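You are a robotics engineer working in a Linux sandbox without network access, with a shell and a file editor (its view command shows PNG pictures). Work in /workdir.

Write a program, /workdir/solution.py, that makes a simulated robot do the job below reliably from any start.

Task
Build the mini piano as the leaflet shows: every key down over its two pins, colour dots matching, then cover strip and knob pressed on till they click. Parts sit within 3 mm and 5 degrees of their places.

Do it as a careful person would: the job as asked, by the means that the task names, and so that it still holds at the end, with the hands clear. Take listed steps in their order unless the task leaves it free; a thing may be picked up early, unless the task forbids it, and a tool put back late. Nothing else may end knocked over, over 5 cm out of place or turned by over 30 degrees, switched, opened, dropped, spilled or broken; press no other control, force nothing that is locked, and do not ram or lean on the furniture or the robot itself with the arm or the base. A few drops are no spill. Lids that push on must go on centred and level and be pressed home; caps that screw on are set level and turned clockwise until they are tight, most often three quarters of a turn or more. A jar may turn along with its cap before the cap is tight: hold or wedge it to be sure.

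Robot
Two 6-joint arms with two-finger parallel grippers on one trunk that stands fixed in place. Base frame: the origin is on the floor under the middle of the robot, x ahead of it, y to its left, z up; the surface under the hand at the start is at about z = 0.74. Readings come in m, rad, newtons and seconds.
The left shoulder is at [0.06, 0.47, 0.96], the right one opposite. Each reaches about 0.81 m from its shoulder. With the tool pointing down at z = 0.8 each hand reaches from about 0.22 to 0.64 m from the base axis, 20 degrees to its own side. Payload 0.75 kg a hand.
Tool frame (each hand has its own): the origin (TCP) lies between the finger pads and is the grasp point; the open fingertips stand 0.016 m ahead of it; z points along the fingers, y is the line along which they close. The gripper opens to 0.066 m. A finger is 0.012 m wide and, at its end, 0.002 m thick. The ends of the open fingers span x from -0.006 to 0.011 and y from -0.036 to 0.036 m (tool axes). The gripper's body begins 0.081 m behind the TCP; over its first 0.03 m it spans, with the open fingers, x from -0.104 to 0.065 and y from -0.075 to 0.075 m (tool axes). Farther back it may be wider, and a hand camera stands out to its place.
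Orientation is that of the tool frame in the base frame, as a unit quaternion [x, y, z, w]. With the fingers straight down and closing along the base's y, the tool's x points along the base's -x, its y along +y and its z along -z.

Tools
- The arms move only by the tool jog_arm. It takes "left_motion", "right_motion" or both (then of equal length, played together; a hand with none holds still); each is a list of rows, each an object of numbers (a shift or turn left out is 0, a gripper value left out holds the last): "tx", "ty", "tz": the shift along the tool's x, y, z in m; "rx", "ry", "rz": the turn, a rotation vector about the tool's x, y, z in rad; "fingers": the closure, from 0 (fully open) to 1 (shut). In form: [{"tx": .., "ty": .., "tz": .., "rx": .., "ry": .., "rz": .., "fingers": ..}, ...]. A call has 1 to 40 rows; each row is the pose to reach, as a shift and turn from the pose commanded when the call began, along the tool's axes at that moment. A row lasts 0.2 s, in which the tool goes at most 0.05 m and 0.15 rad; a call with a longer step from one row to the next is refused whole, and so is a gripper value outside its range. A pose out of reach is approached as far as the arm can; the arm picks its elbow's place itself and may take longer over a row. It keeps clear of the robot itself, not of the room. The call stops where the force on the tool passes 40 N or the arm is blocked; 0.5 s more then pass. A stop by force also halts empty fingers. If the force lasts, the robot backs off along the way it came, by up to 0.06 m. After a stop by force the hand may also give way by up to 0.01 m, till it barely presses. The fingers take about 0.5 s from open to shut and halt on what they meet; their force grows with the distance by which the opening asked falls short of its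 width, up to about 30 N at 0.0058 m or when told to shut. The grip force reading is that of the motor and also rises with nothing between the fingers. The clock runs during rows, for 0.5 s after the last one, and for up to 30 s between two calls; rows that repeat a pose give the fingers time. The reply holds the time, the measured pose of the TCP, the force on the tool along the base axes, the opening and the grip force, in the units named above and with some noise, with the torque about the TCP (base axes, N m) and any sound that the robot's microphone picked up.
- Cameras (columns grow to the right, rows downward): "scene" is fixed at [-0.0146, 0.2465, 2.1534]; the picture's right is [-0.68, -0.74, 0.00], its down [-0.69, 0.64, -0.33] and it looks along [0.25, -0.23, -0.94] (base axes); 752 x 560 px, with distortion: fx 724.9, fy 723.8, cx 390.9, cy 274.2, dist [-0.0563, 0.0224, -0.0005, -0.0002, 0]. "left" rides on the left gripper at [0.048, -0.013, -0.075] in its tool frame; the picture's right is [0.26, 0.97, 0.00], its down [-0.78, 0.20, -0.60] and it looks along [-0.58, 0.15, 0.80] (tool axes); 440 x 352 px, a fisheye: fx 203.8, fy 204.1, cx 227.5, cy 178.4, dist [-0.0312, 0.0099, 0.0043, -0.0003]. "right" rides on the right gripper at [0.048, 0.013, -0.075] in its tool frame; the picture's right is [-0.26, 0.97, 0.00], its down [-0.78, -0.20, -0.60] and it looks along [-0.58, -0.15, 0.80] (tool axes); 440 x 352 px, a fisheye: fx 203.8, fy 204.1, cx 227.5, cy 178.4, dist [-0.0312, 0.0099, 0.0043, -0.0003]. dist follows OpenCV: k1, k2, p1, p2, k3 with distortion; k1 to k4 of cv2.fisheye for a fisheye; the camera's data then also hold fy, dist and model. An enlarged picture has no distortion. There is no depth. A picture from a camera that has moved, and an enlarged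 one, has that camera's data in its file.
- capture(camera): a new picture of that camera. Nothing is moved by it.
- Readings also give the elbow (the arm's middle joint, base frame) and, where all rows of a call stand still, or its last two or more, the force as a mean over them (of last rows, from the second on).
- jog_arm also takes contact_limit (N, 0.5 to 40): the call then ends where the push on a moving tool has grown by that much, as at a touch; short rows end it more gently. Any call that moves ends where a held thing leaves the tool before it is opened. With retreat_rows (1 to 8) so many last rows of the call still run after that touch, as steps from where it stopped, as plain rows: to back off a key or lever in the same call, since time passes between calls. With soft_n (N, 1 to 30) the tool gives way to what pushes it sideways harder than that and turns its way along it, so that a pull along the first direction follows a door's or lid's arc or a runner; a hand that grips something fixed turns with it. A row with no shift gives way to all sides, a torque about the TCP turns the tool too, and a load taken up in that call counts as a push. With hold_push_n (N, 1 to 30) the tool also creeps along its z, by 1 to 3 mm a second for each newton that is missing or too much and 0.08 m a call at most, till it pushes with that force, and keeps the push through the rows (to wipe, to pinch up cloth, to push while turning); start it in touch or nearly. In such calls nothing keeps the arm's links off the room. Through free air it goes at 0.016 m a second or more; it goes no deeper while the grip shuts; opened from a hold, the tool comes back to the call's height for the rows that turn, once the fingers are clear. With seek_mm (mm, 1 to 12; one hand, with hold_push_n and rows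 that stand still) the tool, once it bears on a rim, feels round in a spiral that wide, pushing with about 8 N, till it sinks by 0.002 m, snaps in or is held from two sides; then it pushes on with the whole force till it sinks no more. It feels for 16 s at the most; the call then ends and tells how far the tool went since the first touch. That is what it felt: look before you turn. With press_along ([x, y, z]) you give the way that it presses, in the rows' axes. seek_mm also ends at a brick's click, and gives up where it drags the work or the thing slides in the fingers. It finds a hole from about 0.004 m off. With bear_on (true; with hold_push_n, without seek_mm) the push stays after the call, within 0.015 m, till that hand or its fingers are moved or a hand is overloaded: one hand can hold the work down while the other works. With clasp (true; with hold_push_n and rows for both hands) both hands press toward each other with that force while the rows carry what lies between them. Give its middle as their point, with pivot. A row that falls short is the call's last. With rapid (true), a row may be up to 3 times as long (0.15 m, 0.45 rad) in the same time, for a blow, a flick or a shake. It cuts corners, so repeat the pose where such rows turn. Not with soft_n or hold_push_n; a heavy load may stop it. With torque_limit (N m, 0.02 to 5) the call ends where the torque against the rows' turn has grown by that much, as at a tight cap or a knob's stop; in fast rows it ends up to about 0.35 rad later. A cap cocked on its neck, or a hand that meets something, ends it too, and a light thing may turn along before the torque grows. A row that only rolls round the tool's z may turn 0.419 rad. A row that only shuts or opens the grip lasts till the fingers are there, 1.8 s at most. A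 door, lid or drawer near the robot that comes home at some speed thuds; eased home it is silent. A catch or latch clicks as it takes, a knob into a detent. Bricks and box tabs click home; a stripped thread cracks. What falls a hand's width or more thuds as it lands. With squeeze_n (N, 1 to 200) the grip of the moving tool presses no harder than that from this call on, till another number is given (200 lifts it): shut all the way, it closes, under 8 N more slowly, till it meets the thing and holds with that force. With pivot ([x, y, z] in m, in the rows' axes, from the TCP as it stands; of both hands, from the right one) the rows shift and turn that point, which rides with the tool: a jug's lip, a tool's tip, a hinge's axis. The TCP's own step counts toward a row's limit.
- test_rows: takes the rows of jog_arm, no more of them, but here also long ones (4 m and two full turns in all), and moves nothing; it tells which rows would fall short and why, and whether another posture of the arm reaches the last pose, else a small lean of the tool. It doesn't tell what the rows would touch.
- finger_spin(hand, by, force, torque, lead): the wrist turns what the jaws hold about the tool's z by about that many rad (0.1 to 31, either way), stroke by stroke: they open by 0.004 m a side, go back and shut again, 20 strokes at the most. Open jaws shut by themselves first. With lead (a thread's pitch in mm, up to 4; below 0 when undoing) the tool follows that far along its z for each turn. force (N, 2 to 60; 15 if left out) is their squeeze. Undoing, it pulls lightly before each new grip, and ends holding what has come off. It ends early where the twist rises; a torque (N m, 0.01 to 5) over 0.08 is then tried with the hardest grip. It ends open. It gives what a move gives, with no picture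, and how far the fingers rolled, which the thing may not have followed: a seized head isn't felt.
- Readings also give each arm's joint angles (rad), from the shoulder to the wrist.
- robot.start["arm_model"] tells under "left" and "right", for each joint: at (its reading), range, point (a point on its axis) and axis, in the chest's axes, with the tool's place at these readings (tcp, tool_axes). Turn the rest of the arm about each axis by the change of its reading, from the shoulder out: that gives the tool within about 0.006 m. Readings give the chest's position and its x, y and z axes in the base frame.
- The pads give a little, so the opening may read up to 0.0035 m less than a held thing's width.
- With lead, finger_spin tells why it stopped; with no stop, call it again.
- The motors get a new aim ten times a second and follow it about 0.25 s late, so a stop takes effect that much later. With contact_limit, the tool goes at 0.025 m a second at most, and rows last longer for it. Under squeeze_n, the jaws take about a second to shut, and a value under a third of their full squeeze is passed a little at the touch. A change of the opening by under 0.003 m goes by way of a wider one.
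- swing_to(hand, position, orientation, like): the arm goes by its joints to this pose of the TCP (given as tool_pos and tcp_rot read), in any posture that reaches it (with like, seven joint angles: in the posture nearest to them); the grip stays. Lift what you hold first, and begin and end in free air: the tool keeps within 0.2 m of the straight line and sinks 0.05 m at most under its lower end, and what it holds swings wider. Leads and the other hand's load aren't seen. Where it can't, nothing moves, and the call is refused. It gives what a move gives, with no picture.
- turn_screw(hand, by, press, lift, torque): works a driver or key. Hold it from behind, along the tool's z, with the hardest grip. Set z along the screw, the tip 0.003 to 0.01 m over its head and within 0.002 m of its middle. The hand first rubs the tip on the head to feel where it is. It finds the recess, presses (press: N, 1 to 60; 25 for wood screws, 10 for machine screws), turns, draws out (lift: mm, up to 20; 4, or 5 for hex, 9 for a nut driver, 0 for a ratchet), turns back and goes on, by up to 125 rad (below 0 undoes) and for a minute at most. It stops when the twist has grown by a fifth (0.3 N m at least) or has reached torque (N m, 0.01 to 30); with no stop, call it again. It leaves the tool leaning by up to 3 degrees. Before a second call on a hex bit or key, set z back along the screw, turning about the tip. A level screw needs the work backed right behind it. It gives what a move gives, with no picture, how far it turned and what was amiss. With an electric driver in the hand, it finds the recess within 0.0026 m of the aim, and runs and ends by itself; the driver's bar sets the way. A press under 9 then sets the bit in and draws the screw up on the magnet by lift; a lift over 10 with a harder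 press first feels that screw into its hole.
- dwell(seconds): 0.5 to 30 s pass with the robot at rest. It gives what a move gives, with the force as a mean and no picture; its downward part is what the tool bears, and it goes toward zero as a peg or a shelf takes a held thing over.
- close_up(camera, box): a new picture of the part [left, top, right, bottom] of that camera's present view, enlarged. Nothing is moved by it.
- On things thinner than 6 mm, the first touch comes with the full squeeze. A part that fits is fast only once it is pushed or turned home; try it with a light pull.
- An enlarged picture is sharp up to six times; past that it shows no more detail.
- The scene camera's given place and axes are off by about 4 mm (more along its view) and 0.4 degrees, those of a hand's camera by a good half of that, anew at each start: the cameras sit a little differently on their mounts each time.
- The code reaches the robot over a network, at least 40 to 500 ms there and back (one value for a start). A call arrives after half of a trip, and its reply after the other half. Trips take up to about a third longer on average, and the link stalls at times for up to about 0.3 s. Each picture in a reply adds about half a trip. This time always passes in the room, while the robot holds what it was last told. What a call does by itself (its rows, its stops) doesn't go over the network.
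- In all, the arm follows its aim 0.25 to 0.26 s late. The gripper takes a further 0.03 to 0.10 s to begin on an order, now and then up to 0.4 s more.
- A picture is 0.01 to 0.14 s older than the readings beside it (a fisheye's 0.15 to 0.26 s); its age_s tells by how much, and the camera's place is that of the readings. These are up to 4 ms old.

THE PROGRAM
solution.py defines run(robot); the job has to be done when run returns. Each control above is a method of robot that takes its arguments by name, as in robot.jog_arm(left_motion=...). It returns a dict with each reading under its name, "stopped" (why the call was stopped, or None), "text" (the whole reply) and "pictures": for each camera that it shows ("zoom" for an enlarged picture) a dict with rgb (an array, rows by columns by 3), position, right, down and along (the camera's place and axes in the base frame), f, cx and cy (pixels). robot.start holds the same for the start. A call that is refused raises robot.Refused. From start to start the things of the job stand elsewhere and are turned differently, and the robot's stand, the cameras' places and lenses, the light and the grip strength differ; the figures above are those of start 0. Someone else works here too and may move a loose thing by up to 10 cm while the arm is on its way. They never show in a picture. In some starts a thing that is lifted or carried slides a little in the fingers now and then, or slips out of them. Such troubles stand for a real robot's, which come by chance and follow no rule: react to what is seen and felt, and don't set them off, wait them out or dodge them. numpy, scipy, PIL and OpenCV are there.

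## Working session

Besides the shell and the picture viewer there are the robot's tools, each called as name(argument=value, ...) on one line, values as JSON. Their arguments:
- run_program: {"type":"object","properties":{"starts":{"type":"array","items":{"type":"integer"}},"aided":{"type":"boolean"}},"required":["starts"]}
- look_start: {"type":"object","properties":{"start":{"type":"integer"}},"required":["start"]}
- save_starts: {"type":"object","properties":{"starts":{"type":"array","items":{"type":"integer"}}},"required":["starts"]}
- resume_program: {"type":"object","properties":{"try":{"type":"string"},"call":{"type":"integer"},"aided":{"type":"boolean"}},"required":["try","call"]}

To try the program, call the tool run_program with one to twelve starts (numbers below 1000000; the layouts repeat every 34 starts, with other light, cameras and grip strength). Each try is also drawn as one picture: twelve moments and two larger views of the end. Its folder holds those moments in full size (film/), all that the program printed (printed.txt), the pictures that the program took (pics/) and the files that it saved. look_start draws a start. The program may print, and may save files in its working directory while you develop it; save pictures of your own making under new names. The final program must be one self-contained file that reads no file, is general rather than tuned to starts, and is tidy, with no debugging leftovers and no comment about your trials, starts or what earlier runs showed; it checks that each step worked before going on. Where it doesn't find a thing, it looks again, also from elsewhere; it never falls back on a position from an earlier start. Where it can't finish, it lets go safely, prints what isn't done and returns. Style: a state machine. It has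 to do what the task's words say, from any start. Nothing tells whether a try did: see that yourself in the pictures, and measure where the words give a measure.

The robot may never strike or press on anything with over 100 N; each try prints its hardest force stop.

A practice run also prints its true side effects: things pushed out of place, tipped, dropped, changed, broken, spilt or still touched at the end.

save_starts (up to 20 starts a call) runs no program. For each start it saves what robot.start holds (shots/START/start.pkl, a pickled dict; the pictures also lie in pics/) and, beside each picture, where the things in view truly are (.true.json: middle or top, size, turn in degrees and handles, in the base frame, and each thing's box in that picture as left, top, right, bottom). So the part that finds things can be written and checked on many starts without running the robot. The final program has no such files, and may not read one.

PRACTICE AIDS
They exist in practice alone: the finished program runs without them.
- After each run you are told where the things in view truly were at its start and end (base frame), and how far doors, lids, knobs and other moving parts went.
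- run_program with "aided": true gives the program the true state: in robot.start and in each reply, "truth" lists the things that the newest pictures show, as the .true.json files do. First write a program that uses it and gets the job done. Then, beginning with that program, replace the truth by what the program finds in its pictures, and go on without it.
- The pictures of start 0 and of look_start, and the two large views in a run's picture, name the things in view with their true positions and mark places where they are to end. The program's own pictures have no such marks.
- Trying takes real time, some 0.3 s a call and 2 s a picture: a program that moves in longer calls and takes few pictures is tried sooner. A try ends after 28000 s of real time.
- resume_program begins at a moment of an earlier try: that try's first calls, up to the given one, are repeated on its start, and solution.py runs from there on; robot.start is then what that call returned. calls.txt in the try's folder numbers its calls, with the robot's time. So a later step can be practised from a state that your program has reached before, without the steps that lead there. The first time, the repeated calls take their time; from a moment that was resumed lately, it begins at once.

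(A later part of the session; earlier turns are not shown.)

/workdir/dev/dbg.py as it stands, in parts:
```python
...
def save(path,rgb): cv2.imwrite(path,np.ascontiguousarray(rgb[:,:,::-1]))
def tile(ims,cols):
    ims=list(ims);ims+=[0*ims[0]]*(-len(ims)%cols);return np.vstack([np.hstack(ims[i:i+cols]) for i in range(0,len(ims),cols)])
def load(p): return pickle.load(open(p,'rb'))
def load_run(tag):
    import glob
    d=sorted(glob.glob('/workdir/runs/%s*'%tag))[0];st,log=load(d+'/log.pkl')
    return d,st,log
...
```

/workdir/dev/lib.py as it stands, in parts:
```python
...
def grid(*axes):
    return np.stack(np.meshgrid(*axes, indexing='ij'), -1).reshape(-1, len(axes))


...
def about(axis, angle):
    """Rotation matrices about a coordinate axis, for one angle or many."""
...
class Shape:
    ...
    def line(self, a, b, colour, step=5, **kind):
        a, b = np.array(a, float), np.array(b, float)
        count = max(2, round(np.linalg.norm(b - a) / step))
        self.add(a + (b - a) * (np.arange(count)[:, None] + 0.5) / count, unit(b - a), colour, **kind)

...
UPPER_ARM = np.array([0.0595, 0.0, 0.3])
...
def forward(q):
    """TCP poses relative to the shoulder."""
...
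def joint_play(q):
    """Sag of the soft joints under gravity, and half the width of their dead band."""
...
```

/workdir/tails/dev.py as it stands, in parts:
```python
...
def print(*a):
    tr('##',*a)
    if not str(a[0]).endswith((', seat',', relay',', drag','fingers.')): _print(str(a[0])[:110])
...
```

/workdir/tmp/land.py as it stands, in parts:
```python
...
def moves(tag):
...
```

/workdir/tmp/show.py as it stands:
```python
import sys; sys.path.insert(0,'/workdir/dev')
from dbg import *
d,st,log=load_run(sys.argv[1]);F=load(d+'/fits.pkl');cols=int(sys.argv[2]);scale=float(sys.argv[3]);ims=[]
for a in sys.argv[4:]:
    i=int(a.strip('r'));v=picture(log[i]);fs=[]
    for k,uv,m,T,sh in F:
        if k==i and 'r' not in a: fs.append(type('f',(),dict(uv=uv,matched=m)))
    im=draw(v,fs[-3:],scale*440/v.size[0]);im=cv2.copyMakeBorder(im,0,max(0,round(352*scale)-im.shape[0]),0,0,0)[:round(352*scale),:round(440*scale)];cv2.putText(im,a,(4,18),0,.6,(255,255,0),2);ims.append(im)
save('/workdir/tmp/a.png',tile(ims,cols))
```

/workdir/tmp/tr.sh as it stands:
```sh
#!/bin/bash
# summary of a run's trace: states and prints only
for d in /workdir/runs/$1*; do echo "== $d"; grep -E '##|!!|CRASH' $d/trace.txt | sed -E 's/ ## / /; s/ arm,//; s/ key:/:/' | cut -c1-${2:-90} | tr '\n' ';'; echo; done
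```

```bash
cd /workdir; tmp/tr.sh 019_start10 70 | cut -c1-3000; grep -n -m1 -A22 'blue key: ' runs/019_start10/trace.txt | cut -c1-170; grep -B3 -A12 'left the tool' runs/019_start10/trace.txt | cut -c1-330 | head -40
```

```text
== /workdir/runs/019_start10
[29] 57s black: left seat;[57] 99s black: left seat;[92] 188s black: right seat;[101] 204s The black key has slid in the fingers.;[104] 213s The black key has slid in the fingers.;[116] 230s black: right seat;[128] 254s The black key has slid in the fingers.;[144] 285s black: left relay;[165] 328s black: right seat;[194] 384s Trouble in lower: the black key does not go over its pins;[198] 398s The black key has slid in the fingers.;[204] 409s black: right seat;[229] 451s red: left seat;[257] 501s orange: right seat;[293] 563s yellow: left seat;[324] 621s teal: right seat;[360] 686s blue: right seat;[370] 700s Trouble in grasp: the fingers do not get down round the blu;[376] 712s blue: right seat;[386] 732s Trouble in grasp: the fingers do not get down round the blu;[392] 744s blue: right seat;[402] 765s Trouble in grasp: the fingers do not get down round the blu;[408] 777s blue: right seat;[418] 798s Trouble in grasp: the fingers do not get down round the blu;[424] 810s DEV skip blue key;[424] 810s pink: right seat;[449] 850s green: left relay;[470] 890s green: right seat;[495] 936s purple: left relay;[514] 978s purple: right seat;[527] 1003s !! ['stopped in row 10 (right hand): the held thing left t;[527] 1003s Trouble in grasp: the right arm was stopped: stopped in ro;[534] 1014s purple: right seat;[562] 1061s The purple key has slid in the fingers.;[574] 1076s cover strip: right seat;[603] 1125s !! ['heard: snap'];[608] 1132s knob: right seat;[627] 1163s The knob has slid in the fingers.;[629] 1168s !! ['heard: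 snap'];[635] 1181s The piano is built.;
429:[360] 686s ## blue key: right arm, seat
430-[360] 686s -> approach cost 0.7 grip [-94.    1.7  10.5] z [ 2.8 -0.  -9.6] x 1.0 src [368.7  90.6] goal [ 473.1 -131.3]
431-[362] 690s  sight 1.00/109 [-0.4  2.5 -1.4  0.2  0.8 -4. ] tip [ 0.3 -3.5 57.2]
432-[362] 690s  cal 1.00 [-0.4  2.5 -1.4  0.2  0.8 -4. ] -> [-0.4  2.4 -1.3  0.3  0.7 -4.1]
433-[362] 690s -> grasp
434-[364] 693s  sight 0.94/87 [ 0.4  0.2  2.1  0.6  1.3 -3.3] tip [ 0.1  0.1 18.4]
435-[366] 695s  sight 0.99/83 [-0.2 -0.3  1.5  0.4  0.6 -1.4] tip [0.5 3.5 6.8]
436-[368] 697s  sight 1.00/84 [ 0.5  1.9  2.4  0.6  0.9 10.6] tip [0.4 1.6 7.1]
437-[370] 700s  sight 1.00/83 [ 0.4 -1.1 -0.7 -0.1 -1.2 -7.5] tip [-0.4  2.3  4.6]
438-[370] 700s ## Trouble in grasp: the fingers do not get down round the blue key
439-[373] 704s -> survey
440-[376] 712s    meas 109 1.00 [368.7  90.6]
441-[376] 712s  unfound []
442-[376] 712s -> choose
443-[376] 712s ## blue key: right arm, seat
444-[376] 712s -> approach cost 0.7 grip [-94.    1.7  10.5] z [ 2.8 -0.  -9.6] x 1.0 src [368.7  90.6] goal [ 473.1 -131.3]
445-[378] 723s  sight 1.00/109 [ 0.8  2.4  3.5  0.2  0.4 -8.7] tip [ 0.6 -4.  60.2]
446-[378] 723s  cal 1.00 [ 0.8  2.4  3.5  0.2  0.4 -8.7] -> [ 0.5  2.2  3.1 -0.   0.8 -8.6]
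447-[378] 723s -> grasp
448-[380] 726s  sight 1.00/87 [-0.9 -0.3  0.3  0.1 -0.3  0.8] tip [-1.2  0.1 21.1]
449-[382] 728s  sight 1.00/83 [ 0.   0.3 -0.5 -0.  -1.4 -0.6] tip [-0.3  1.6  6.4]
450-[384] 730s  sight 1.00/83 [-0.1  0.4  0.2  0.1 -0.5  2.6] tip [-0.2  1.7  5.9]
451-[386] 732s  sight 1.00/84 [ 0.1  1.1 -0.4  0.  -1.1  2.6] tip [0.2 1.  7.5]
[521] 995s  sight 0.95/78 [-1.6  0.5  0.4 -0.2  1.9 -2.1] tip [ 2.9 -1.3 -3. ]
[523] 997s  sight 1.00/76 [ 0.2 -0.5 -0.7 -0.5  0.1 -1.2] tip [-2.1  0.4  1.7]
[525] 999s  sight 0.94/78 [-1.5  0.8  1.4  0.1  2.5  1.8] tip [ 3.2 -1.8 -1.6]
[527] 1003s !! ['stopped in row 10 (right hand): the held thing left the tool; the commanded pose is now the measured one']
[527] 1003s ## Trouble in grasp: the right arm was stopped: stopped in row 10 (right hand): the held thing left the tool; the commanded pose is now the measured one
[531] 1009s -> survey
[534] 1014s    meas 108 1.00 [287.3 -59.9]
[534] 1014s  unfound []
[534] 1014s -> choose
[534] 1014s ## purple key: right arm, seat
[534] 1014s -> approach cost 0.1 grip [-94.    5.    9.6] z [-1.2 -0.  -9.9] x 1.0 src [287.3 -59.9] goal [ 473.  -158.1]
[536] 1024s  sight 1.00/82 [-2.   0.6  2.2  0.  -0.5 -1.2] tip [ 2.3 -2.1 55.9]
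[536] 1024s  cal 1.00 [-2.   0.6  2.2  0.  -0.5 -1.2] -> [-1.9  0.6  2.2 -0.  -0.5 -1.2]
[536] 1024s -> grasp
[538] 1027s  sight 0.99/78 [-1.2  0.   0.3 -0.1  0.4 -2.2] tip [ 0.9 -1.3 18.9]
[540] 1029s  sight 1.00/76 [ 0.9 -1.3 -1.1 -0.6 -1.1  1.2] tip [-1.9  1.5  2.3]
[542] 1031s  sight 0.92/79 [-1.4  0.8  0.6 -0.3  2.1  0.3] tip [ 4.6 -1.2 -3.5]
```

```bash
cd /workdir; export OMP_NUM_THREADS=1; python3 tmp/show.py 019_start10 3 1.1 362 364 366 370 525 528r 2>&1 | tail -1; python3 - <<'E'
import sys; sys.path.insert(0,'/workdir/dev')
from dbg import *
d,st,log=load_run('019_start10')
for i in list(range(363,372))+list(range(524,533)):
    n,k,r=log[i]
    if n=='jog_arm': print(i,len(list(k.values())[0]),np.array(r['right_tool_pos'])*1e3,r['right_wrist_force'],r['right_grip_width'],r['right_grip_force'])
    else: print(i,n,k.get('camera'))
print(log[527][2]['text'][:900])
E
```

```text
IndexError: list index out of range
363 7 [260.   91.6 784.6] [-3.7, -8.2, -1.0] 0.0339 0.1
364 capture right
365 9 [261.3  94.6 774.5] [4.2, 11.9, 3.6] 0.0339 0.1
366 capture right
367 7 [261.7  93.2 777. ] [-7.2, -25.0, 2.7] 0.0339 0.1
368 capture right
369 7 [261.3  93.7 773.7] [7.4, 21.5, 2.5] 0.0339 0.1
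370 capture right
371 1 [261.4  93.9 773.6] [8.2, 24.9, 2.2] 0.0397 0.2
524 6 [287.7  25.1 773.1] [-5.3, -9.3, -0.5] 0.0342 0.0
525 capture right
526 1 [288.2  25.6 773.5] [-0.6, -2.5, -0.2] 0.0223 17.9
527 11 [287.5  25.5 834. ] [4.0, 6.3, 0.7] 0.0003 14.3
528 1 [287.5  25.5 833.9] [2.5, 5.2, 1.1] 0.0062 0.0
529 7 [288.8  26.3 880.5] [0.0, -0.9, -6.9] 0.0062 0.1
530 swing_to None
531 6 [287.1  25.1 904.2] [6.6, 11.7, 0.6] 0.066 0.1
532 24 [ 298.2 -472.9 1017.9] [11.1, -0.5, 2.6] 0.066 0.0
t: 1003.0
left_tool_pos: [0.2981, 0.4856, 1.0196]
left_tcp_rot: [0.003, 0.999, 0.037, 0.003]
left_wrist_force: [-1.0, -0.4, -0.7]
left_moment: [0.0, 0.07, 0.01]
left_grip_width: 0.0656
left_grip_force: 0.0
left_joint angles: [-0.003, -0.394, 0.0, 2.101, -0.075, 1.429, -0.002]
left_elbow: [0.0009, 0.4697, 1.2599]
right_tool_pos: [0.2875, 0.0255, 0.834]
right_tcp_rot: [-0.689, 0.719, 0.087, 0.026]
right_wrist_force: [4.0, 6.3, 0.7]
right_moment: [-0.18, 0.18, 0.02]
right_grip_width: 0.0003
right_grip_force: 14.3
right_joint angles: [1.086, 0.735, 0.0, 1.218, 0.168, 1.087, -0.513]
right_elbow: [0.1749, -0.2552, 1.1462]
right joints allow a turn about the tool's z of: [3.491, -2.443]
chest position: [0.0, -0.0002, 0.9601]
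chest axes: [[1.0, 0.0, 0.0], [0.0, 1.0, 0.0], [0.0, 0.0, 1.0]]
stopped in row 10 (right hand): the held thing left the tool; the commanded pose is now the measured one
```

```bash
cd /workdir; export OMP_NUM_THREADS=1; python3 tmp/show.py 019_start10 3 1.1 362 364 366 370 523 525 2>&1 | tail -1
```

```text
(no output)
```

View /workdir/tmp/a.png

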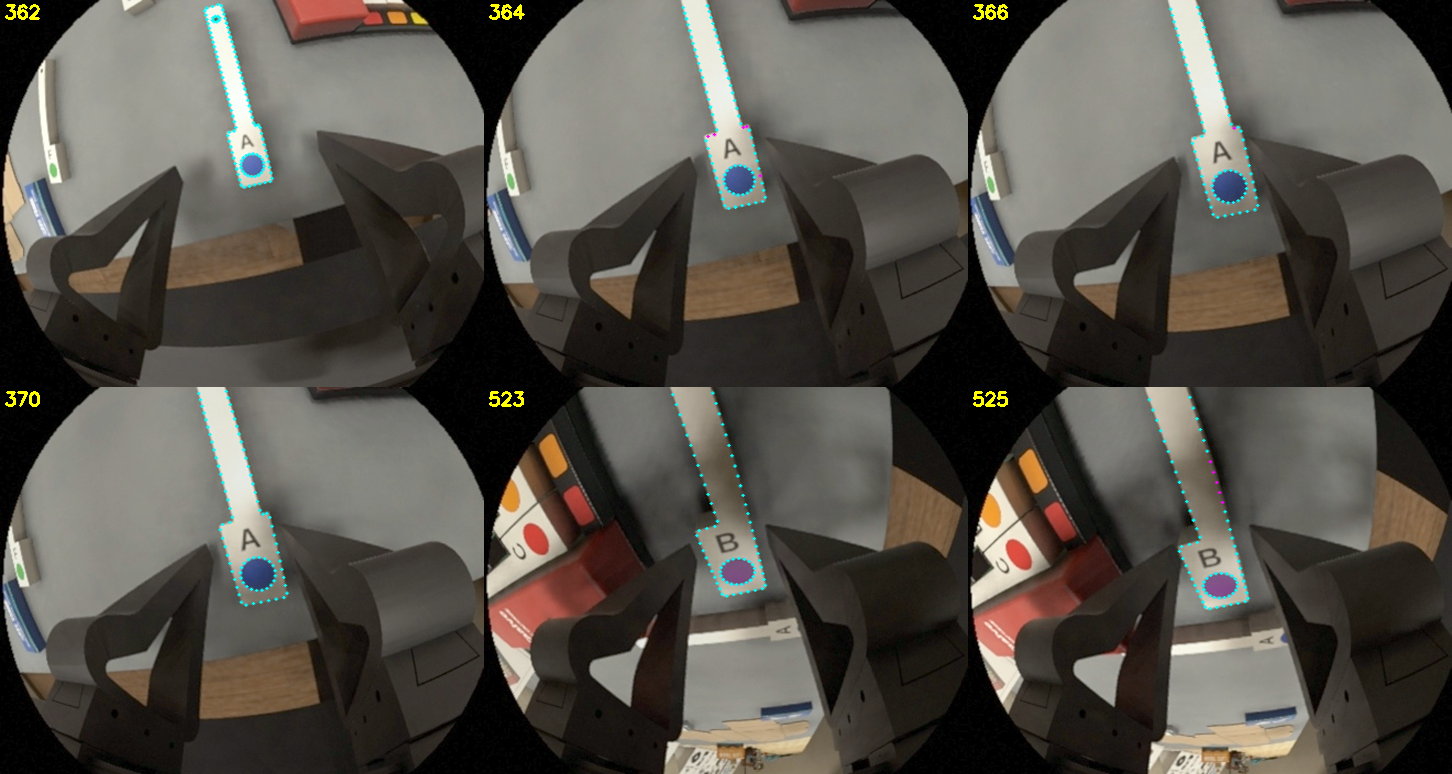

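```bash
cd /workdir; export OMP_NUM_THREADS=1; python3 - <<'E'
import sys; sys.path.insert(0,'/workdir/dev')
from dbg import *
M=load('runs/019_start10/moves.pkl')
for i,s,q0,g,q1 in M:
    if 361<=i<=369 or 379<=i<=385 or 517<=i<=524: print(i,'goal',np.round(g*100),'move',(g-q0)*1e3,'miss',(q1-g)*1e3,(forward(q1)-forward(g))[:3,3]*1e3)
E
cat tmp/lag.py; cat tmp/land.py
```

```text
361 goal [ 128.  101.   72.  -17.  137. -175.] move [ 500.8  402.  -641.1 -359.9   71.8  662.6] miss [ 0.2  7.   0.1 -1.1 -1.8 -0.6] [-0.1 -0.6 -4.1]
363 goal [ 128.  109.   71.  -17.  130. -172.] move [  1.2  69.7  -3.8  -3.4 -66.9  26.6] miss [-1.2 -3.7 -3.2  1.4  3.9  1.4] [0.6 0.5 3.1]
365 goal [ 128.  112.   71.  -17.  128. -171.] move [  0.1  33.   -3.4  -1.9 -25.4   7.2] miss [ -0.1 -12.   -4.6   1.9   1.4   4.8] [0.6 3.1 8.4]
367 goal [ 128.  111.   71.  -17.  128. -171.] move [ 0.2  8.2  6.5 -1.1  0.4 -3.9] miss [ -0.2 -13.2  -5.5  -0.9   7.6   0.9] [1.  2.2 9.5]
369 goal [ 128.  111.   71.  -17.  128. -172.] move [ -1.   10.5   2.3   2.8  -5.7 -14.2] miss [-1.  -7.5  1.7  4.2 -4.3  7.2] [0.3 1.8 3.9]
379 goal [ 128.  109.   70.  -17.  131. -172.] move [  1.6  76.2  -7.1  -2.5 -67.8  29. ] miss [  2.4 -17.2  21.1   2.5  -8.2   5. ] [-2.1 -0.3  3.8]
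381 goal [ 128.  111.   71.  -18.  128. -171.] move [ -0.9  40.4  -8.4  -5.8 -26.3   6.3] miss [  0.9 -10.4   1.4   0.8  -0.7  -1.3] [-0.1  1.9  5.7]
383 goal [ 128.  111.   71.  -18.  128. -171.] move [-0.3 13.9 -6.1 -2.1  2.   2.5] miss [ 0.3 -8.9 -2.9  3.1  4.  -6.5] [-0.2  1.8  6.1]
385 goal [ 129.  111.   71.  -18.  128. -171.] move [ 0.1  8.6  3.2 -3.6 -4.7  4.6] miss [ -0.1 -15.6   7.8   0.6  -4.3   1.4] [0.4 1.6 7. ]
518 goal [109.  80. 124.  17.  99. -52.] move [  6.3  81.5 -15.9  -1.2 -66.9   0.7] miss [ 1.7 -2.5  6.9 -4.8  0.9  3.3] [-1.1 -1.8 -0.8]
520 goal [109.  83. 125.  18.  95. -53.] move [ -0.7  33.8   4.5   6.3 -42.   -7.6] miss [ 0.7  4.2  0.5 -2.3  2.   3.6] [-0.7 -1.2 -2.5]
522 goal [109.  84. 124.  18.  96. -52.] move [-0.9 -0.7 -9.5  3.1  1.9 -1.9] miss [ 0.9  0.7 -4.5  1.9 -0.9 -1.1] [0.1 1.8 1. ]
524 goal [109.  84. 125.  18.  95. -52.] move [-0.6 -0.5  7.  -1.4 -1.7  2.1] miss [ 0.6 -1.5  2.  -0.6  7.7  0.9] [-1.2 -1.6  0.1]
import sys; sys.path.insert(0,'/workdir/tmp')
from land import *
D=[]
for tag in sys.argv[1:]:
  M=moves(tag)
  for side in ('right','left'):
    m=[x for x in M if x[1]==side]
    if len(m)<10: continue
    q0=np.array([x[2] for x in m]);q=np.array([x[5] for x in m]);lead=np.array([x[4][-2] for x in m]);cen=np.array([x[4][-1] for x in m])
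    sag=np.array([joint_play(x)[0] for x in q]);band=np.array([joint_play(x)[1] for x in q]);way=np.sign(np.round((lead-cen)/band)).astype(int)
    z=forward(q)[:,2,3]+.96
    D.append((q0,q,way,(q-lead-sag+way*band)*1e3,np.abs(q-q0)*1e3,z))
def ev(name,f):
    R=[[] for j in range(6)];S=[[] for j in range(6)]
    for q0,q,way,e,dq,z in D:
        for j in range(6):
            k=np.nonzero((way[:,j]!=0)&(dq[:,j]>1)&(np.sign(q-q0)[:,j]==way[:,j]))[0]
            for n,i in enumerate(k):
                if n>5 and dq[i].max()<200: (R if dq[i,j]>8 else S)[j].append(e[i,j]-f(j,q[k[:n]],way[k[:n],j],e[k[:n],j],q[i],way[i,j],dq[k[:n],j],dq[i,j]))
    print('%-22s'%name,'big',np.array([np.sqrt(np.mean(np.square(r))) for r in R]),'small',np.array([np.sqrt(np.mean(np.square(r))) for r in S]))
ev('static',lambda *a:0)
def ema(a,b):
    def f(j,Q,W,E,q,w,*_):
        x=np.zeros(3)
        for ww,e in zip(W,E): m=np.clip(e-x[ww],-8,8);x+=a*m;x[ww]+=b*m
        return x[w]
    return f
ev('ema',ema(.15,.2));ev('ema2',ema(.2,.4))
def gp(L,noise,sz=0,g=1):
    def f(j,Q,W,E,q,w,DQ,dq):
        Q=np.r_[Q,[q]][-61:];W=np.r_[W,w][-61:];E=E[-60:];s=np.exp(-np.r_[DQ,dq][-61:]/8)
        k=np.exp(-(((Q[:,None]-Q)/(np.array([1,.5,.5,1,1,2])*L))**2).sum(-1))
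        K=(g+k)*(1+np.outer(W,W))+sz*np.outer(s*W,s*W)
        return K[-1,:-1]@np.linalg.solve(K[:-1,:-1]+noise*np.eye(len(E)),E)
    return f
for L in (.2,.5,1): 
  for n in (.5,2): ev('gp %s %s'%(L,n),gp(L,n))
ev('gp sz',gp(.5,1,1))
import sys; sys.path.insert(0,'/workdir/dev')
from layouts import *
def moves(tag):
    d,st,log=load_run(tag);R=Fake(st);A={s:Arm(R,s) for s in ('left','right')};C={};out=[]
    for i,(n,k,r) in enumerate(log):
        if n=='swing_to': a=A[k['hand']];C[a.side]=inverse(a.shoulder)@pose(Rotation.from_quat(k['orientation']).as_matrix(),k['position']);a.read(r)
        if n=='jog_arm':
            s=[s for s in A if s+'_motion' in k][0];a=A[s];q0=a.q;c0=backward(C[s])
            cm=backward(np.array([nudge(C[s],np.array([w[x] for x in ROW_NAMES])) for w in k[s+'_motion']]));C[s]=forward(cm[-1]);a.read(r)
            if len(cm)>=5 and abs(cm[-2]-cm[-3]).max()<1e-7 and not r['stopped']: out.append((i,s,q0,c0,cm,a.q))
    return out
if __name__=='__main__':
  for tag in sys.argv[1:]:
    M=moves(tag)
    for side in ('right','left'):
      m=[x for x in M if x[1]==side];print(side,len(m))
      q0=np.array([x[2] for x in m]);q=np.array([x[5] for x in m]);lead=np.array([x[4][-2] for x in m]);cen=np.array([x[4][-1] for x in m])
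      sag=np.array([joint_play(x)[0] for x in q]);band=np.array([joint_play(x)[1] for x in q]);way=np.sign(np.round((lead-cen)/band))
      e=(q-(lead+sag-way*band))*1e3;dq=(lead+sag-way*band-q0)*1e3
      for j in range(6):
        o=''
        for lo,hi in ((0,3),(3,10),(10,60),(60,9999)):
          for w in (1,-1):
            k=(way[:,j]==w)&(abs(dq[:,j])>=lo)&(abs(dq[:,j])<hi)
            o+=' %s%5.1f~%3.1f(%2d)'%('+-'[w<0],e[k,j].mean(),e[k,j].std(),k.sum()) if k.sum()>1 else ' '*15
        print('j%d'%j,o)
```

```bash
cd /workdir; export OMP_NUM_THREADS=1; cat > tmp/lag2.py <<'E'
import sys,glob,os; sys.path.insert(0,'/workdir/tmp')
from land import *
rows=[]
for n,d in enumerate(sorted(sum([glob.glob('/workdir/runs/%s*'%t) for t in sys.argv[1:]],[]))):
    for i,s,q0,c0,cm,q in moves(os.path.basename(d)):
        rows.append((2*n+(s=='left'),i,q0,cm[-2],cm[-1],q,len(cm),cm[-5]))
pickle.dump(rows,open('/workdir/tmp/lag.pkl','wb'));print(len(rows))
E
python3 tmp/lag2.py 019 017; cat > tmp/lag3.py <<'E'
import sys; sys.path.insert(0,'/workdir/dev')
from dbg import *
R=load('/workdir/tmp/lag.pkl');g,i,q0,lead,cen,q,n,_=map(np.array,zip(*R))
T=forward(q);reach=np.hypot(*T[:,:2,3].T);fore=reach-(about(1,q[:,1])@UPPER_ARM)[:,0];z=T[:,2,3]+.96
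way=np.sign(lead-cen)*(abs(lead-cen)>1e-3);dq=(q-q0)*1e3;e=(q-lead)*1e3
import matplotlib; matplotlib.use('Agg'); import matplotlib.pyplot as P
f,A=P.subplots(2,3,figsize=(15,9))
for a,(j,x,nm) in zip(A.ravel(),[(1,reach,'reach'),(2,fore,'fore'),(4,q[:,1]+q[:,2]+q[:,4],'pitch'),(1,reach,'reach small'),(2,fore,'fore small'),(3,q[:,4],'j5')]):
    for w,c in((1,'r'),(-1,'b')):
        k=(way[:,j]==w)&((dq[:,j]*w>15) if 'small' not in nm else (dq[:,j]*w<15)&(dq[:,j]*w>1))
        a.scatter(x[k],e[k,j],c=c,s=6)
        m=np.array([joint_play(v) for v in q[k]]);a.scatter(x[k],(m[:,0,j]-w*m[:,1,j])*1e3,c='k',s=1)
    a.set_title('j%d %s'%(j,nm));a.grid()
P.tight_layout();P.savefig('/workdir/tmp/a.png',dpi=80)
E
python3 tmp/lag3.py
```

```text
1719Traceback (most recent call last):
  File "/workdir/tmp/lag3.py", line 6, in <module>
    import matplotlib; matplotlib.use('Agg'); import matplotlib.pyplot as P
    ^^^^^^^^^^^^^^^^^
ModuleNotFoundError: No module named 'matplotlib'
```

```bash
cd /workdir; export OMP_NUM_THREADS=1; cat > tmp/lag3.py <<'E'
import sys; sys.path.insert(0,'/workdir/dev')
from dbg import *
R=load('/workdir/tmp/lag.pkl');g,i,q0,lead,cen,q,n,_=map(np.array,zip(*R))
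T=forward(q);reach=np.hypot(*T[:,:2,3].T);fore=reach-(about(1,q[:,1])@UPPER_ARM)[:,0];z=T[:,2,3]+.96
way=np.sign(lead-cen)*(abs(lead-cen)>1e-3);dq=(q-q0)*1e3;e=(q-lead)*1e3
def plot(series,name):
    im=np.full((400,480,3),255,np.uint8);X=np.concatenate([s[0] for s in series]);Y=np.concatenate([s[1] for s in series]);x0,x1=X.min(),X.max();y0,y1=np.percentile(Y,[.3,99.7])+(-3,3)
    px=lambda x,y:(int(30+440*(x-x0)/(x1-x0)),int(380-370*(y-y0)/(y1-y0)))
    for y in range(int(y0//10)*10,int(y1)+1,10): cv2.line(im,px(x0,y),px(x1,y),(220,)*3);cv2.putText(im,str(y),(0,px(x0,y)[1]),0,.4,(0,0,0))
    for x in np.linspace(x0,x1,5): cv2.putText(im,'%.2f'%x,(px(x,0)[0]-25,396),0,.4,(0,0,0))
    for x,y,c,r in series:
        for a,b in zip(x,y): cv2.circle(im,px(a,b),r,c,-1)
    cv2.putText(im,name,(60,20),0,.6,(0,0,0));return im
if __name__=='__main__':
  ims=[]
  for (j,x,nm) in [(1,reach,'reach'),(2,fore,'fore'),(4,q[:,1]+q[:,2]+q[:,4],'pitch'),(1,reach,'reach small'),(2,fore,'fore small'),(3,q[:,4],'j5')]:
    S=[]
    for w,c in((1,(255,0,0)),(-1,(0,0,255))):
        k=(way[:,j]==w)&((dq[:,j]*w>15) if 'small' not in nm else (dq[:,j]*w<15)&(dq[:,j]*w>1))
        m=np.array([joint_play(v) for v in q[k]]);S+=[(x[k],e[k,j],c,2),(x[k],(m[:,0,j]-w*m[:,1,j])*1e3,(0,0,0),1)]
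    ims.append(plot(S,'j%d %s'%(j,nm)))
  save('/workdir/tmp/a.png',tile(ims,3))
E
python3 tmp/lag3.py
```

```text
(no output)
```

View /workdir/tmp/a.png

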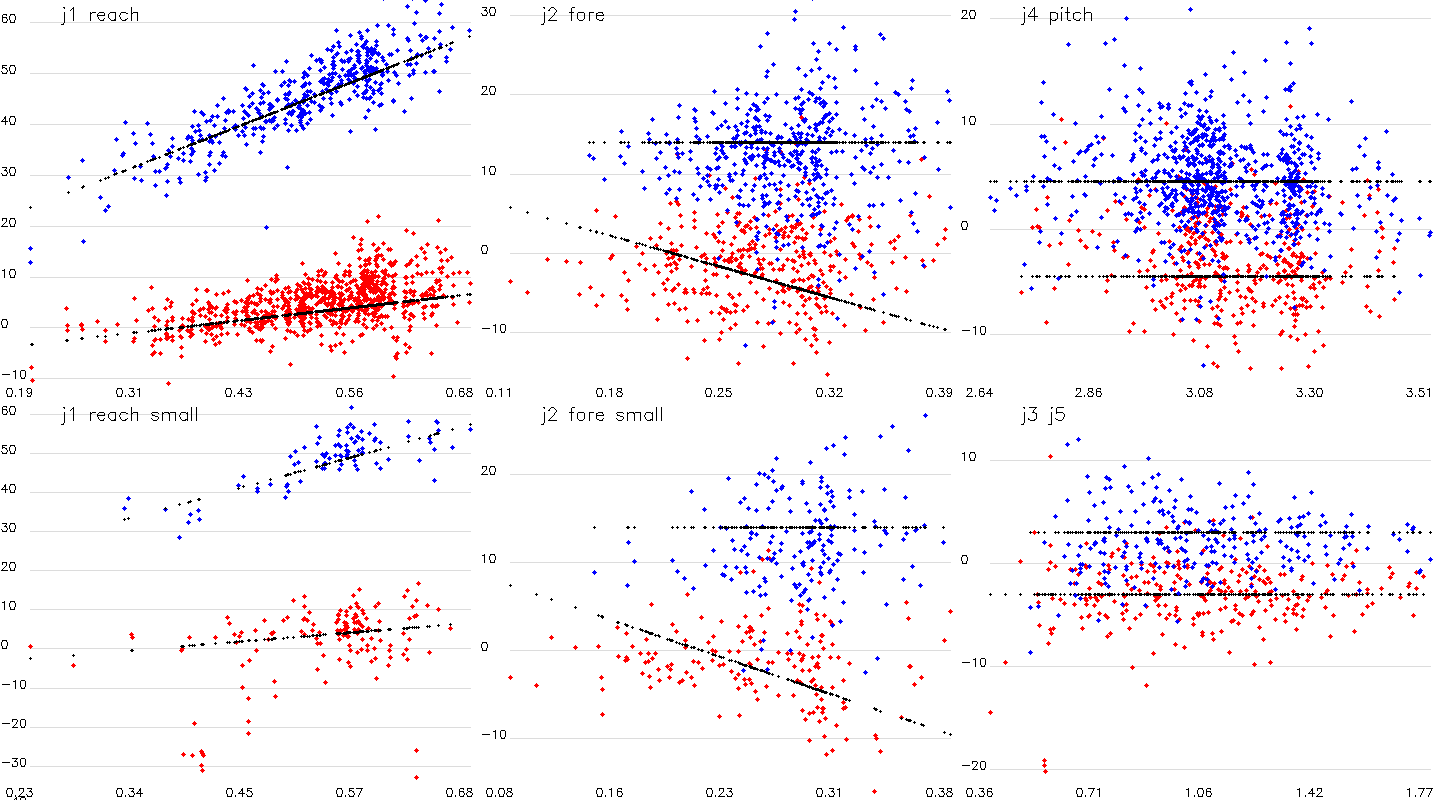

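```bash
cd /workdir; export OMP_NUM_THREADS=1; cat > tmp/lag4.py <<'E'
import sys; sys.path.insert(0,'/workdir/tmp')
from lag3 import *
m=np.array([joint_play(v) for v in q]);res=e-(m[:,0]-way*m[:,1])*1e3
ks=np.arange(2,400,.25)
for j in range(6):
    gain=np.zeros((3,len(ks)));tot=0;tot0=0;N=0
    for G in np.unique(g):
        k=(g==G)&(dq[:,j]*way[:,j]>6)&(abs(res[:,j])<18)
        if k.sum()<40: continue
        B=np.c_[np.ones(k.sum()),way[k,j]];r=res[k,j];tot0+=r@r;r=r-B@np.linalg.lstsq(B,r,rcond=None)[0];tot+=r@r;N+=k.sum()
        for a,kk in enumerate(ks):
            S=np.c_[np.sin(kk*q[k,j]),np.cos(kk*q[k,j])]
            for b,X in enumerate((S,S*way[k,j,None],np.c_[S,S*way[k,j,None]])):
                X=np.c_[X,B];f=X@np.linalg.lstsq(X,r,rcond=None)[0];gain[b,a]+=f@f
    print('j',j,N,'rms %.1f per-run %.1f'%((tot0/N)**.5,(tot/N)**.5),*['| k %.1f explains %.2f (median %.2f)'%(ks[x.argmax()],x.max()/tot,np.median(x)/tot) for x in gain])
E
python3 tmp/lag4.py
```

```text
j 0 348 rms 1.9 per-run 1.7 | k 82.8 explains 0.09 (median 0.03) | k 251.2 explains 0.08 (median 0.03) | k 251.2 explains 0.12 (median 0.07)
j 1 1365 rms 4.4 per-run 3.8 | k 2.0 explains 0.06 (median 0.02) | k 30.8 explains 0.04 (median 0.02) | k 2.0 explains 0.08 (median 0.03)
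j 2 1009 rms 5.9 per-run 5.4 | k 2.0 explains 0.11 (median 0.02) | k 2.0 explains 0.05 (median 0.02) | k 2.0 explains 0.15 (median 0.04)
j 3 677 rms 3.3 per-run 3.1 | k 2.0 explains 0.27 (median 0.03) | k 2.0 explains 0.14 (median 0.03) | k 2.0 explains 0.33 (median 0.05)
j 4 1306 rms 4.6 per-run 4.2 | k 99.0 explains 0.04 (median 0.02) | k 372.5 explains 0.04 (median 0.02) | k 264.2 explains 0.06 (median 0.03)
j 5 1001 rms 4.0 per-run 3.3 | k 4.8 explains 0.05 (median 0.02) | k 9.8 explains 0.05 (median 0.02) | k 4.2 explains 0.08 (median 0.04)
```

```bash
cd /workdir; export OMP_NUM_THREADS=1; grep -B22 -A6 'not down on' runs/019_start22/trace.txt | cut -c1-150; grep -B12 -A3 'not down on' runs/019_start7/trace.txt | cut -c1-150;  grep -B12 -A3 'not down on' runs/019_start0/trace.txt | cut -c1-150
```

```text
[135] 256s  sight 0.75/151 [-0.   0.4  0.  -0.2  0.  -0.1] tip [ 0.5  0.1 -0. ]
[138] 260s  load 0.74/98 [ 0.  -0.  -0.1 -0.1  0.2  0.6] at [-44.6   0.1   9.7] w 11.6
[138] 260s -> line_up
[141] 266s   rival 4:6 0.73:0.77 [ 2.7 -0.4 -1.9 -0.2 40.5 -8. ]
[141] 266s  load 0.77/98 [-0.1  0.  -0.   0.3  0.2  0.8] at [-44.5   0.1   9.7] w 11.6
[141] 266s  frame 0.84/434 [ 2.4  0.1  0.8 -1.8 -5.  -0.8]
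[141] 266s  ERR [-3.1 -1.3 59.4 -3.1 -1.3 60. ]
[141] 266s -> lower
[143] 270s  load 0.81/98 [ 0.   0.  -0.  -0.5 -0.2 -0.6] at [-44.5   0.    9.7] w 11.6
[143] 270s  frame 0.85/303 [-0.2  0.  -0.5  3.5 -0.2  0.3]
[143] 270s  ERR [ 0.1 -0.2 28.2  0.2  0.1 29. ]
[145] 273s  load 0.78/98 [-0.  -0.   0.   0.2 -0.1 -0. ] at [-44.5   0.1   9.7] w 11.6
[145] 273s  frame 0.82/229 [-0.5  0.3 -0.   3.3  3.3  0. ]
[145] 273s  ERR [-0.2 -0.2 12.1 -0.2 -0.2 13.1]
[147] 277s   rival 16:11 0.46:0.66 [12.5  0.5 -1.4 -0.4 38.8  4.1]
[147] 277s  load 0.66/99 [ 0.  -0.1  0.   0.1 -0.2 -0.6] at [-44.5   0.1   9.7] w 11.6
[147] 277s  frame 0.81/182 [-0.1 -0.3  0.   1.3 -3.1  0.4]
[147] 277s  ERR [-0.1 -0.3  1.4 -0.1 -0.3  2.5]
[147] 277s -> release
[150] 283s -> check_seat
[151] 283s  frame 0.82/548 [ 0.3 -0.5 -0.4 -6.2  4.2 -0.5]
[151] 283s   rival 8:0 0.66:0.70 [ -0.1   0.1   3.6  -1.5 -10.   -4.2]
[151] 283s ## The black key is not down on its seat.
[151] 283s -> choose
[151] 283s ## black key: left arm, relay
[151] 283s -> approach cost 4.7 grip [-28.    0.    8.2] z [ 4.1  0.  -9.1] x -1.0 src [537.7   6.6] goal [490.  -15.7]
[154] 297s  sight 0.83/162 [ 2.3  1.  -1.9 -0.1  0.2 -3. ] tip [-2.9 -1.2 61.3]
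[154] 297s  cal 0.83 [ 2.3  1.  -1.9 -0.1  0.2 -3. ] -> [ 2.2  0.9 -1.8  0.   0.2 -3. ]
[154] 297s -> grasp
[252] 467s  ERR [-0.3 -0.1 25.9 -0.2 -0.1 26.8]
[254] 470s  load 0.79/110 [-0.  -0.1  0.   0.3  0.1  0.6] at [-44.4   0.3  10.7] w 11.8
[254] 470s  frame 0.87/351 [-0.3  0.2  0.2  0.8 -0.3 -1.2]
[254] 470s  ERR [ 0.8 -0.2 14.5  0.8 -0.1 15.8]
[256] 473s   rival 11:15 0.60:0.75 [  0.2   0.9   5.1  -0.1 -36.3   6.6]
[256] 473s  load 0.75/110 [ 0.  -0.  -0.  -0.1 -0.1 -1.9] at [-44.4   0.2  10.7] w 11.8
[256] 473s  frame 0.80/294 [-0.7 -0.6 -1.2 -2.3  2.   0.4]
[256] 473s  ERR [ 0.2 -0.3  2.6  0.2  0.2  4.2]
[256] 473s -> release
[259] 479s -> check_seat
[260] 479s  frame 0.84/736 [-0.7  0.4 -0.6  0.7  2.   1.2]
[260] 479s   rival 8:1 0.79:0.71 [  0.7  -0.2   3.3  -0.7 -57.4  -5.9]
[260] 479s ## The black key is not down on its seat.
[260] 479s -> choose
[260] 479s -> survey
[263] 485s    meas 520 0.30 [291.4 346.2]
[164] 338s  ERR [ 0.5  0.4 27.5  0.5  0.2 28.4]
[166] 342s  load 0.67/112 [ 0.3 -0.   0.1  0.  -0.4 -1.5] at [-44.3   0.1  10.4] w 11.9
[166] 342s  frame 0.73/321 [-0.2  0.   0.   0.7 -0.  -2. ]
[166] 342s  ERR [ 0.1 -0.  12.5  0.1  0.2 14. ]
[168] 346s   rival 12:13 0.63:0.59 [  2.4   0.6   6.8   0.2 -97.1   7.8]
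[168] 346s  load 0.59/111 [ 0.  -0.1  0.   0.1  0.2 -0.3] at [-44.4   0.1  10.4] w 11.9
[168] 346s  frame 0.75/284 [ 0.2 -0.3 -0.2 -2.3 -0.2 -0.9]
[168] 346s  ERR [ 0.2 -0.3  1.9  0.2 -0.3  3.6]
[168] 346s -> release
[171] 352s -> check_seat
[172] 352s  frame 0.88/558 [-0.4 -0.5 -0.3  1.1  2.9  1.3]
[172] 352s   rival 8:0 0.79:0.72 [  0.5   0.4   4.2  -0.4 -27.2  -3.5]
[172] 352s ## The black key is not down on its seat.
[172] 352s -> choose
[172] 352s ## black key: right arm, relay
[172] 352s -> approach cost 10.1 grip [-28.    0.    6.6] z [-1.2  0.  -9.9] x -1.0 src [ 588.3 -512.9] goal [ 571.1 -530.3]
```

```bash
cd /workdir; export OMP_NUM_THREADS=1; for s in 7 0 28; do echo == $s; grep -E -- '##|!!|-> approach' runs/019_start$s/trace.txt | awk '/approach/{printf "%s\n", substr($0,index($0,"cost"));next} /arm, /{printf "%s %s%s %s %s ", $1,$4,"",$(NF-2),$NF;next}{print substr($0,1,260)}' | grep -v "seat cost [01]\.\|relay cost [34]\." | tr -s ' ' | cut -c1-250; done
```

```text
== 7
[45] black left seat cost 2.5 grip [-45. 0. 11.2] z [ 4.1 -0. -9.1] x 1.0 src [692.5 195.7] goal [509.1 -23.5]
[174] black right relay cost 6.7 grip [-28. 0. 13.8] z [-4.1 3.7 -8.3] x 1.0 src [592.2 -57.8] goal [ 597.5 -294.7]
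[212] 398s ## The black key has slid in the fingers.
[226] 418s ## Trouble in lower: the black key does not go over its pins
[260] 479s ## The black key is not down on its seat.
[291] black left relay cost 5.1 grip [-28. 0. 6.6] z [-1.2 0. -9.9] x -1.0 src [357.8 348.8] goal [279.7 59.1]
[326] 661s ## DEV skip black key
[331] 676s !! ["left hand out of reach, approached as far as the arm can: row 4 (row 4: the arm would meet the robot's body; short by 0.004 m and 0.0 rad)"]
[331] 676s ## Trouble in grasp: the left arm was stopped: out of reach
[343] 702s !! ["left hand out of reach, approached as far as the arm can: row 4 (row 4: the arm would meet the robot's body; short by 0.006 m and 0.0 rad)"]
[343] 702s ## Trouble in grasp: the left arm was stopped: out of reach
[355] 729s !! ["left hand out of reach, approached as far as the arm can: row 5 (row 5: the arm would meet the robot's body; short by 0.007 m and 0.0 rad)"]
[355] 729s ## Trouble in grasp: the left arm was stopped: out of reach
[367] 756s !! ["left hand out of reach, approached as far as the arm can: row 4 (row 4: the arm would meet the robot's body; short by 0.008 m and 0.0 rad)"]
[367] 756s ## Trouble in grasp: the left arm was stopped: out of reach
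[374] 768s ## DEV skip red key
[404] yellow left relay cost 10.5 grip [-62. 0. 5.5] z [-2.8 -0. -9.6] x 1.0 src [574.3 250.2] goal [584.7 349.1]
[426] yellow left relay cost 10.1 grip [-62. 0. 4.6] z [-1.2 -0. -9.9] x 1.0 src [586.6 348.8] goal [584.7 349.1]
[447] yellow left relay cost 10.1 grip [-62. 0. 4.6] z [-1.2 0. -9.9] x -1.0 src [585.4 349. ] goal [584.7 349.1]
[466] yellow left relay cost 10.1 grip [-62. 0. 4.6] z [-1.2 -0. -9.9] x 1.0 src [584. 349.2] goal [584.7 349.1]
[485] 955s ## DEV skip yellow key
[508] 996s ## The teal key has slid in the fingers.
[540] 1044s ## The blue key has slid in the fingers.
[689] 1317s !! ['heard: snap']
[721] 1362s ## The knob has slid in the fingers.
[735] 1378s ## Trouble in lower: the knob does not go over its pins
[767] 1442s !! ['heard: snap']
[773] 1456s ## The piano is built.
== 0
[52] 106s !! ["right hand out of reach, approached as far as the arm can: row 3 (row 3: the arm would meet the robot's body; short by 0.008 m and 0.0 rad)"]
[52] 106s ## Trouble in grasp: the right arm was stopped: out of reach
[64] 137s !! ["right hand out of reach, approached as far as the arm can: row 3 (row 3: the arm would meet the robot's body; short by 0.004 m and 0.0 rad)"]
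[64] 137s ## Trouble in grasp: the right arm was stopped: out of reach
[172] 352s ## The black key is not down on its seat.
[172] black right relay cost 10.1 grip [-28. 0. 6.6] z [-1.2 0. -9.9] x -1.0 src [ 588.3 -512.9] goal [ 571.1 -530.3]
[189] black right relay cost 10.1 grip [-28. 0. 6.6] z [ 1.2 0. -9.9] x -1.0 src [ 570.8 -527.6] goal [ 571.1 -530.3]
[206] black right relay cost 10.1 grip [-28. 0. 6.6] z [-1.2 0. -9.9] x -1.0 src [ 570.7 -530.9] goal [ 571.1 -530.3]
[223] black right relay cost 10.1 grip [-28. 0. 6.6] z [-1.2 0. -9.9] x -1.0 src [ 569.8 -530.6] goal [ 562. -531.5]
[240] 479s ## DEV skip black key
[269] 541s ## Trouble in lower: the black key does not go over its pins
[304] 612s ## Trouble in lower: the black key does not go over its pins
[347] 698s ## Trouble in lower: the black key does not go over its pins
[356] 719s ## DEV skip black key
[471] 963s ## The teal key has slid in the fingers.
[476] 975s ## The teal key has slid in the fingers.
[506] 1032s ## The blue key has slid in the fingers.
[625] 1286s ## The purple key has slid in the fingers.
[641] cover right relay cost 5.4 grip [30. 0. 9.5] z [ 1.2 2. -9.7] x -1.0 src [ 252. -191.] goal [310. 43.5]
[685] 1402s !! ['heard: snap']
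[713] 1457s !! ['heard: snap']
[719] 1472s ## The piano is built.
== 28
[158] 391s ## The black key has slid in the fingers.
[162] 398s ## The black key has slid in the fingers.
[164] 401s ## The black key has slid in the fingers.
[170] 412s ## The black key has slid in the fingers.
[174] 419s ## The black key has slid in the fingers.
[223] 538s ## The black key has slid in the fingers.
[279] 688s !! ["right hand out of reach, approached as far as the arm can: row 7 (row 7: the arm would meet the robot's body; short by 0.005 m and 0.0 rad)"]
[279] 688s ## Trouble in grasp: the right arm was stopped: out of reach
[291] 723s !! ["right hand out of reach, approached as far as the arm can: row 6 (row 6: the arm would meet the robot's body; short by 0.003 m and 0.0 rad)"]
[291] 723s ## Trouble in grasp: the right arm was stopped: out of reach
[298] 738s ## DEV skip black key
[298] red left seat cost 2.2 grip [-94. -4.7 10.5] z [ 2.8 -0. -9.6] x 1.0 src [453.7 295.1] goal [460.1 -58.9]
[395] 960s ## The yellow key has slid in the fingers.
[403] 974s ## The yellow key has slid in the fingers.
[409] 985s ## The yellow key has slid in the fingers.
[413] 992s ## Trouble in lower: the yellow key does not go over its pins
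[462] 1100s ## The teal key has slid in the fingers.
[466] 1111s ## The teal key has slid in the fingers.
[636] 1483s !! ['heard: snap']
[645] 1502s ## Trouble in grasp: the knob is not under the hand
[673] 1561s !! ['heard: snap']
[679] 1576s ## The piano is built.
```

```bash
cd /workdir; cat > tmp/seg.sh <<'E'
#!/bin/bash
# seg.sh RUN from to : compact trace segment
awk -v a=$2 -v b=$3 '{i=substr($1,2,length($1)-2)+0} i>=a&&i<=b' /workdir/runs/$1/trace.txt | tr -s ' ' | sed -E 's/\[ /[/g; s/ \]/]/g; s/^\[([0-9]+)\] [0-9]+s/\1/; s/\. / /g; s/\.\]/]/g' | grep -Ev "${4:-zzzz}" | cut -c1-120
E
chmod +x tmp/seg.sh; tmp/seg.sh 019_start0 240 269; tmp/seg.sh 019_start10 172 198 'frame|rival'
```

```text
240 sight 0.76/149 [-0.6 -0.2 -2.3 -0.3 0.2 4.1] tip [1.1 0.9 60.2]
240 -> choose
240 ## DEV skip black key
240 -> survey
243 meas 520 0.86 [566.7 -532.5]
243 unfound []
243 -> choose
243 ## black key: right arm, seat
243 -> approach cost 0.1 grip [-45 0 9.6] z [-1.2 -0 -9.9] x 1.0 src [566.7 -532.5] goal [433.4 -226]
245 sight 0.70/164 [-6.1 -3.5 -1.3 0.3 0.1 1.2] tip [6.5 4.2 62.2]
245 cal 0.70 [-6.1 -3.5 -1.3 0.3 0.1 1.2] -> [-5.7 -3.3 -1.3 0.7 0.2 1.3]
245 -> grasp
247 sight 0.68/146 [0.2 -0.5 0 -0.2 0.1 -6.5] tip [0.8 0.3 27.4]
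249 sight 0.76/154 [-0.3 0.1 -0 -0.5 0.1 -1.3] tip [0.5 1 1.3]
252 load 0.75/126 [0.2 0 0 -0.1 0.4 -1.6] at [-44.7 -0.1 10.8] w 11.8
252 -> line_up
255 rival 13:13 0.69:0.72 [-2.2 0.3 -2.1 0.2 81.3 10.5]
255 load 0.72/127 [0.2 0.1 0.1 -0.1 0 0.7] at [-45 -0.2 10.7] w 11.8
255 frame 0.80/644 [-1.2 -0.3 0.9 -4.2 -2.8 1.4]
255 ERR [4 1 60.9 4 1.3 60.6]
255 -> lower
257 load 0.66/125 [-0.6 -0.1 -0 0.1 0.1 -0.9] at [-44.4 -0.1 10.8] w 11.8
257 frame 0.78/594 [0.1 0.2 -0.3 2.1 -0.9 -0.8]
257 ERR [0.5 -0.3 28.3 0.5 -0.3 30]
259 load 0.83/127 [0.6 0.1 0.1 -0.4 -0.1 0.5] at [-45 -0.2 10.7] w 11.8
259 frame 0.77/586 [0.3 0.1 -0.4 0.6 2 1.2]
259 ERR [3.2 2.6 25.6 3.3 2.7 26.7]
261 rival 6:3 0.76:0.72 [-0.4 -0.4 1.7 0.3 1.3 -4.6]
261 load 0.72/127 [-0.7 0 -0 -0 -0.4 -0.3] at [-44.3 -0.2 10.7] w 11.8
261 frame 0.77/587 [-0.6 -0.1 0.1 -0.6 0.6 0.4]
261 ERR [1.3 1.6 25.6 1.3 1.6 27.2]
263 rival 9:9 0.73:0.67 [1.6 -0.5 2.6 0.3 -16.6 -4.5]
263 load 0.67/127 [-0.2 -0.1 0 0.3 0.2 -0.1] at [-44.1 -0.2 10.7] w 11.8
263 frame 0.77/591 [-0.5 -0.1 -0.3 -0.5 0.9 -0.4]
263 ERR [-0.6 -0.1 25.8 -0.5 -0.1 28]
265 rival 13:12 0.65:0.64 [-2 0.5 -2.6 0.1 67.6 4.7]
265 load 0.64/126 [0.7 -0.1 -0.1 -0.1 0.4 -0.8] at [-44.9 -0.1 10.8] w 11.8
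265 frame 0.77/562 [0.7 0.6 0.2 0.2 -0.5 1.9]
265 ERR [4.4 4.4 26.7 4.4 4.7 25.2]
267 rival 5:0 0.67:0.54 [-1.7 0.3 -1.6 0.2 70.7 4.4]
267 load 0.54/128 [-0.2 0.1 -0 -0.1 -0.1 0.4] at [-44.6 -0.2 10.8] w 11.8
267 frame 0.78/594 [0.2 -0.2 0.5 1.1 -2.5 -0.8]
267 ERR [-0.6 0.8 26.5 -0.6 0.7 26.4]
269 rival 6:1 0.84:0.69 [0.1 -0.5 2.1 -0.3 -0.9 -8.2]
269 load 0.69/126 [0.3 -0.1 0 -0 -0.1 -0.1] at [-45 -0.1 10.8] w 11.8
269 frame 0.78/573 [-0.2 -0.4 -0.4 -1.2 2.9 0.7]
269 ERR [3.3 2.9 26.3 3.3 2.7 25.3]
269 ## Trouble in lower: the black key does not go over its pins
172 sight 0.77/154 [0.8 -0.8 0.2 -0.5 -0.1 1.1] tip [1.1 -0.1 -0.8]
175 load 0.75/122 [-0.6 -0.2 -0.6 0.5 0.1 -0.2] at [-43.2 0.2 9.5] w 11.7
175 -> line_up
178 load 0.73/122 [0.2 -0.1 -0.1 0.1 0.3 -1.6] at [-43.4 0.2 9.6] w 11.7
178 ERR [1 0.7 58.9 1 1.2 58.5]
178 -> lower
180 load 0.70/122 [-0.1 0 0 -0 -0.1 -0.1] at [-43.3 0.2 9.5] w 11.7
180 ERR [-0.1 -0 27 -0.1 -0.2 27.8]
182 load 0.61/122 [-0.5 -0.2 0 -0.3 0 -1.9] at [-42.8 0.3 9.5] w 11.8
182 ERR [0.4 0.6 17.5 0.4 0.6 18.3]
184 load 0.58/122 [-0 -0 -0 0.3 -0.2 0.8] at [-42.8 0.4 9.5] w 11.8
184 ERR [-0.8 -0.6 22 -0.8 -0.9 23.1]
186 load 0.65/122 [0.6 0 -0 -0.2 0.4 -0.7] at [-43.4 0.3 9.6] w 11.8
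186 ERR [1.6 0.7 24.9 1.6 1.1 25.5]
188 load 0.60/122 [-0.5 0.1 0.1 -0.1 -0.3 0.7] at [-42.9 0.3 9.5] w 11.7
188 ERR [-0.2 0 28.2 -0.2 -0.2 29]
190 load 0.66/122 [0.1 0.1 -0 0.1 -0.2 1.7] at [-42.9 0.2 9.5] w 11.8
190 ERR [1.2 2.5 18.1 1.2 2.2 18.6]
192 load 0.57/122 [-0.1 0 0 0.1 -0.1 0.8] at [-42.8 0.2 9.5] w 11.8
192 ERR [-0 -0.7 26.4 -0 -0.6 26.8]
194 load 0.62/122 [0.1 0.1 -0 -0 0 0.4] at [-42.9 0.2 9.5] w 11.8
194 ERR [0.5 1.9 18 0.5 1.8 18.2]
194 ## Trouble in lower: the black key does not go over its pins
195 -> set_down
198 ## The black key has slid in the fingers.
198 load 0.84/122 [1.4 -0.4 3 0.3 -84.4 -10] at [-43.6 0.1 10.2] w 11.8
```

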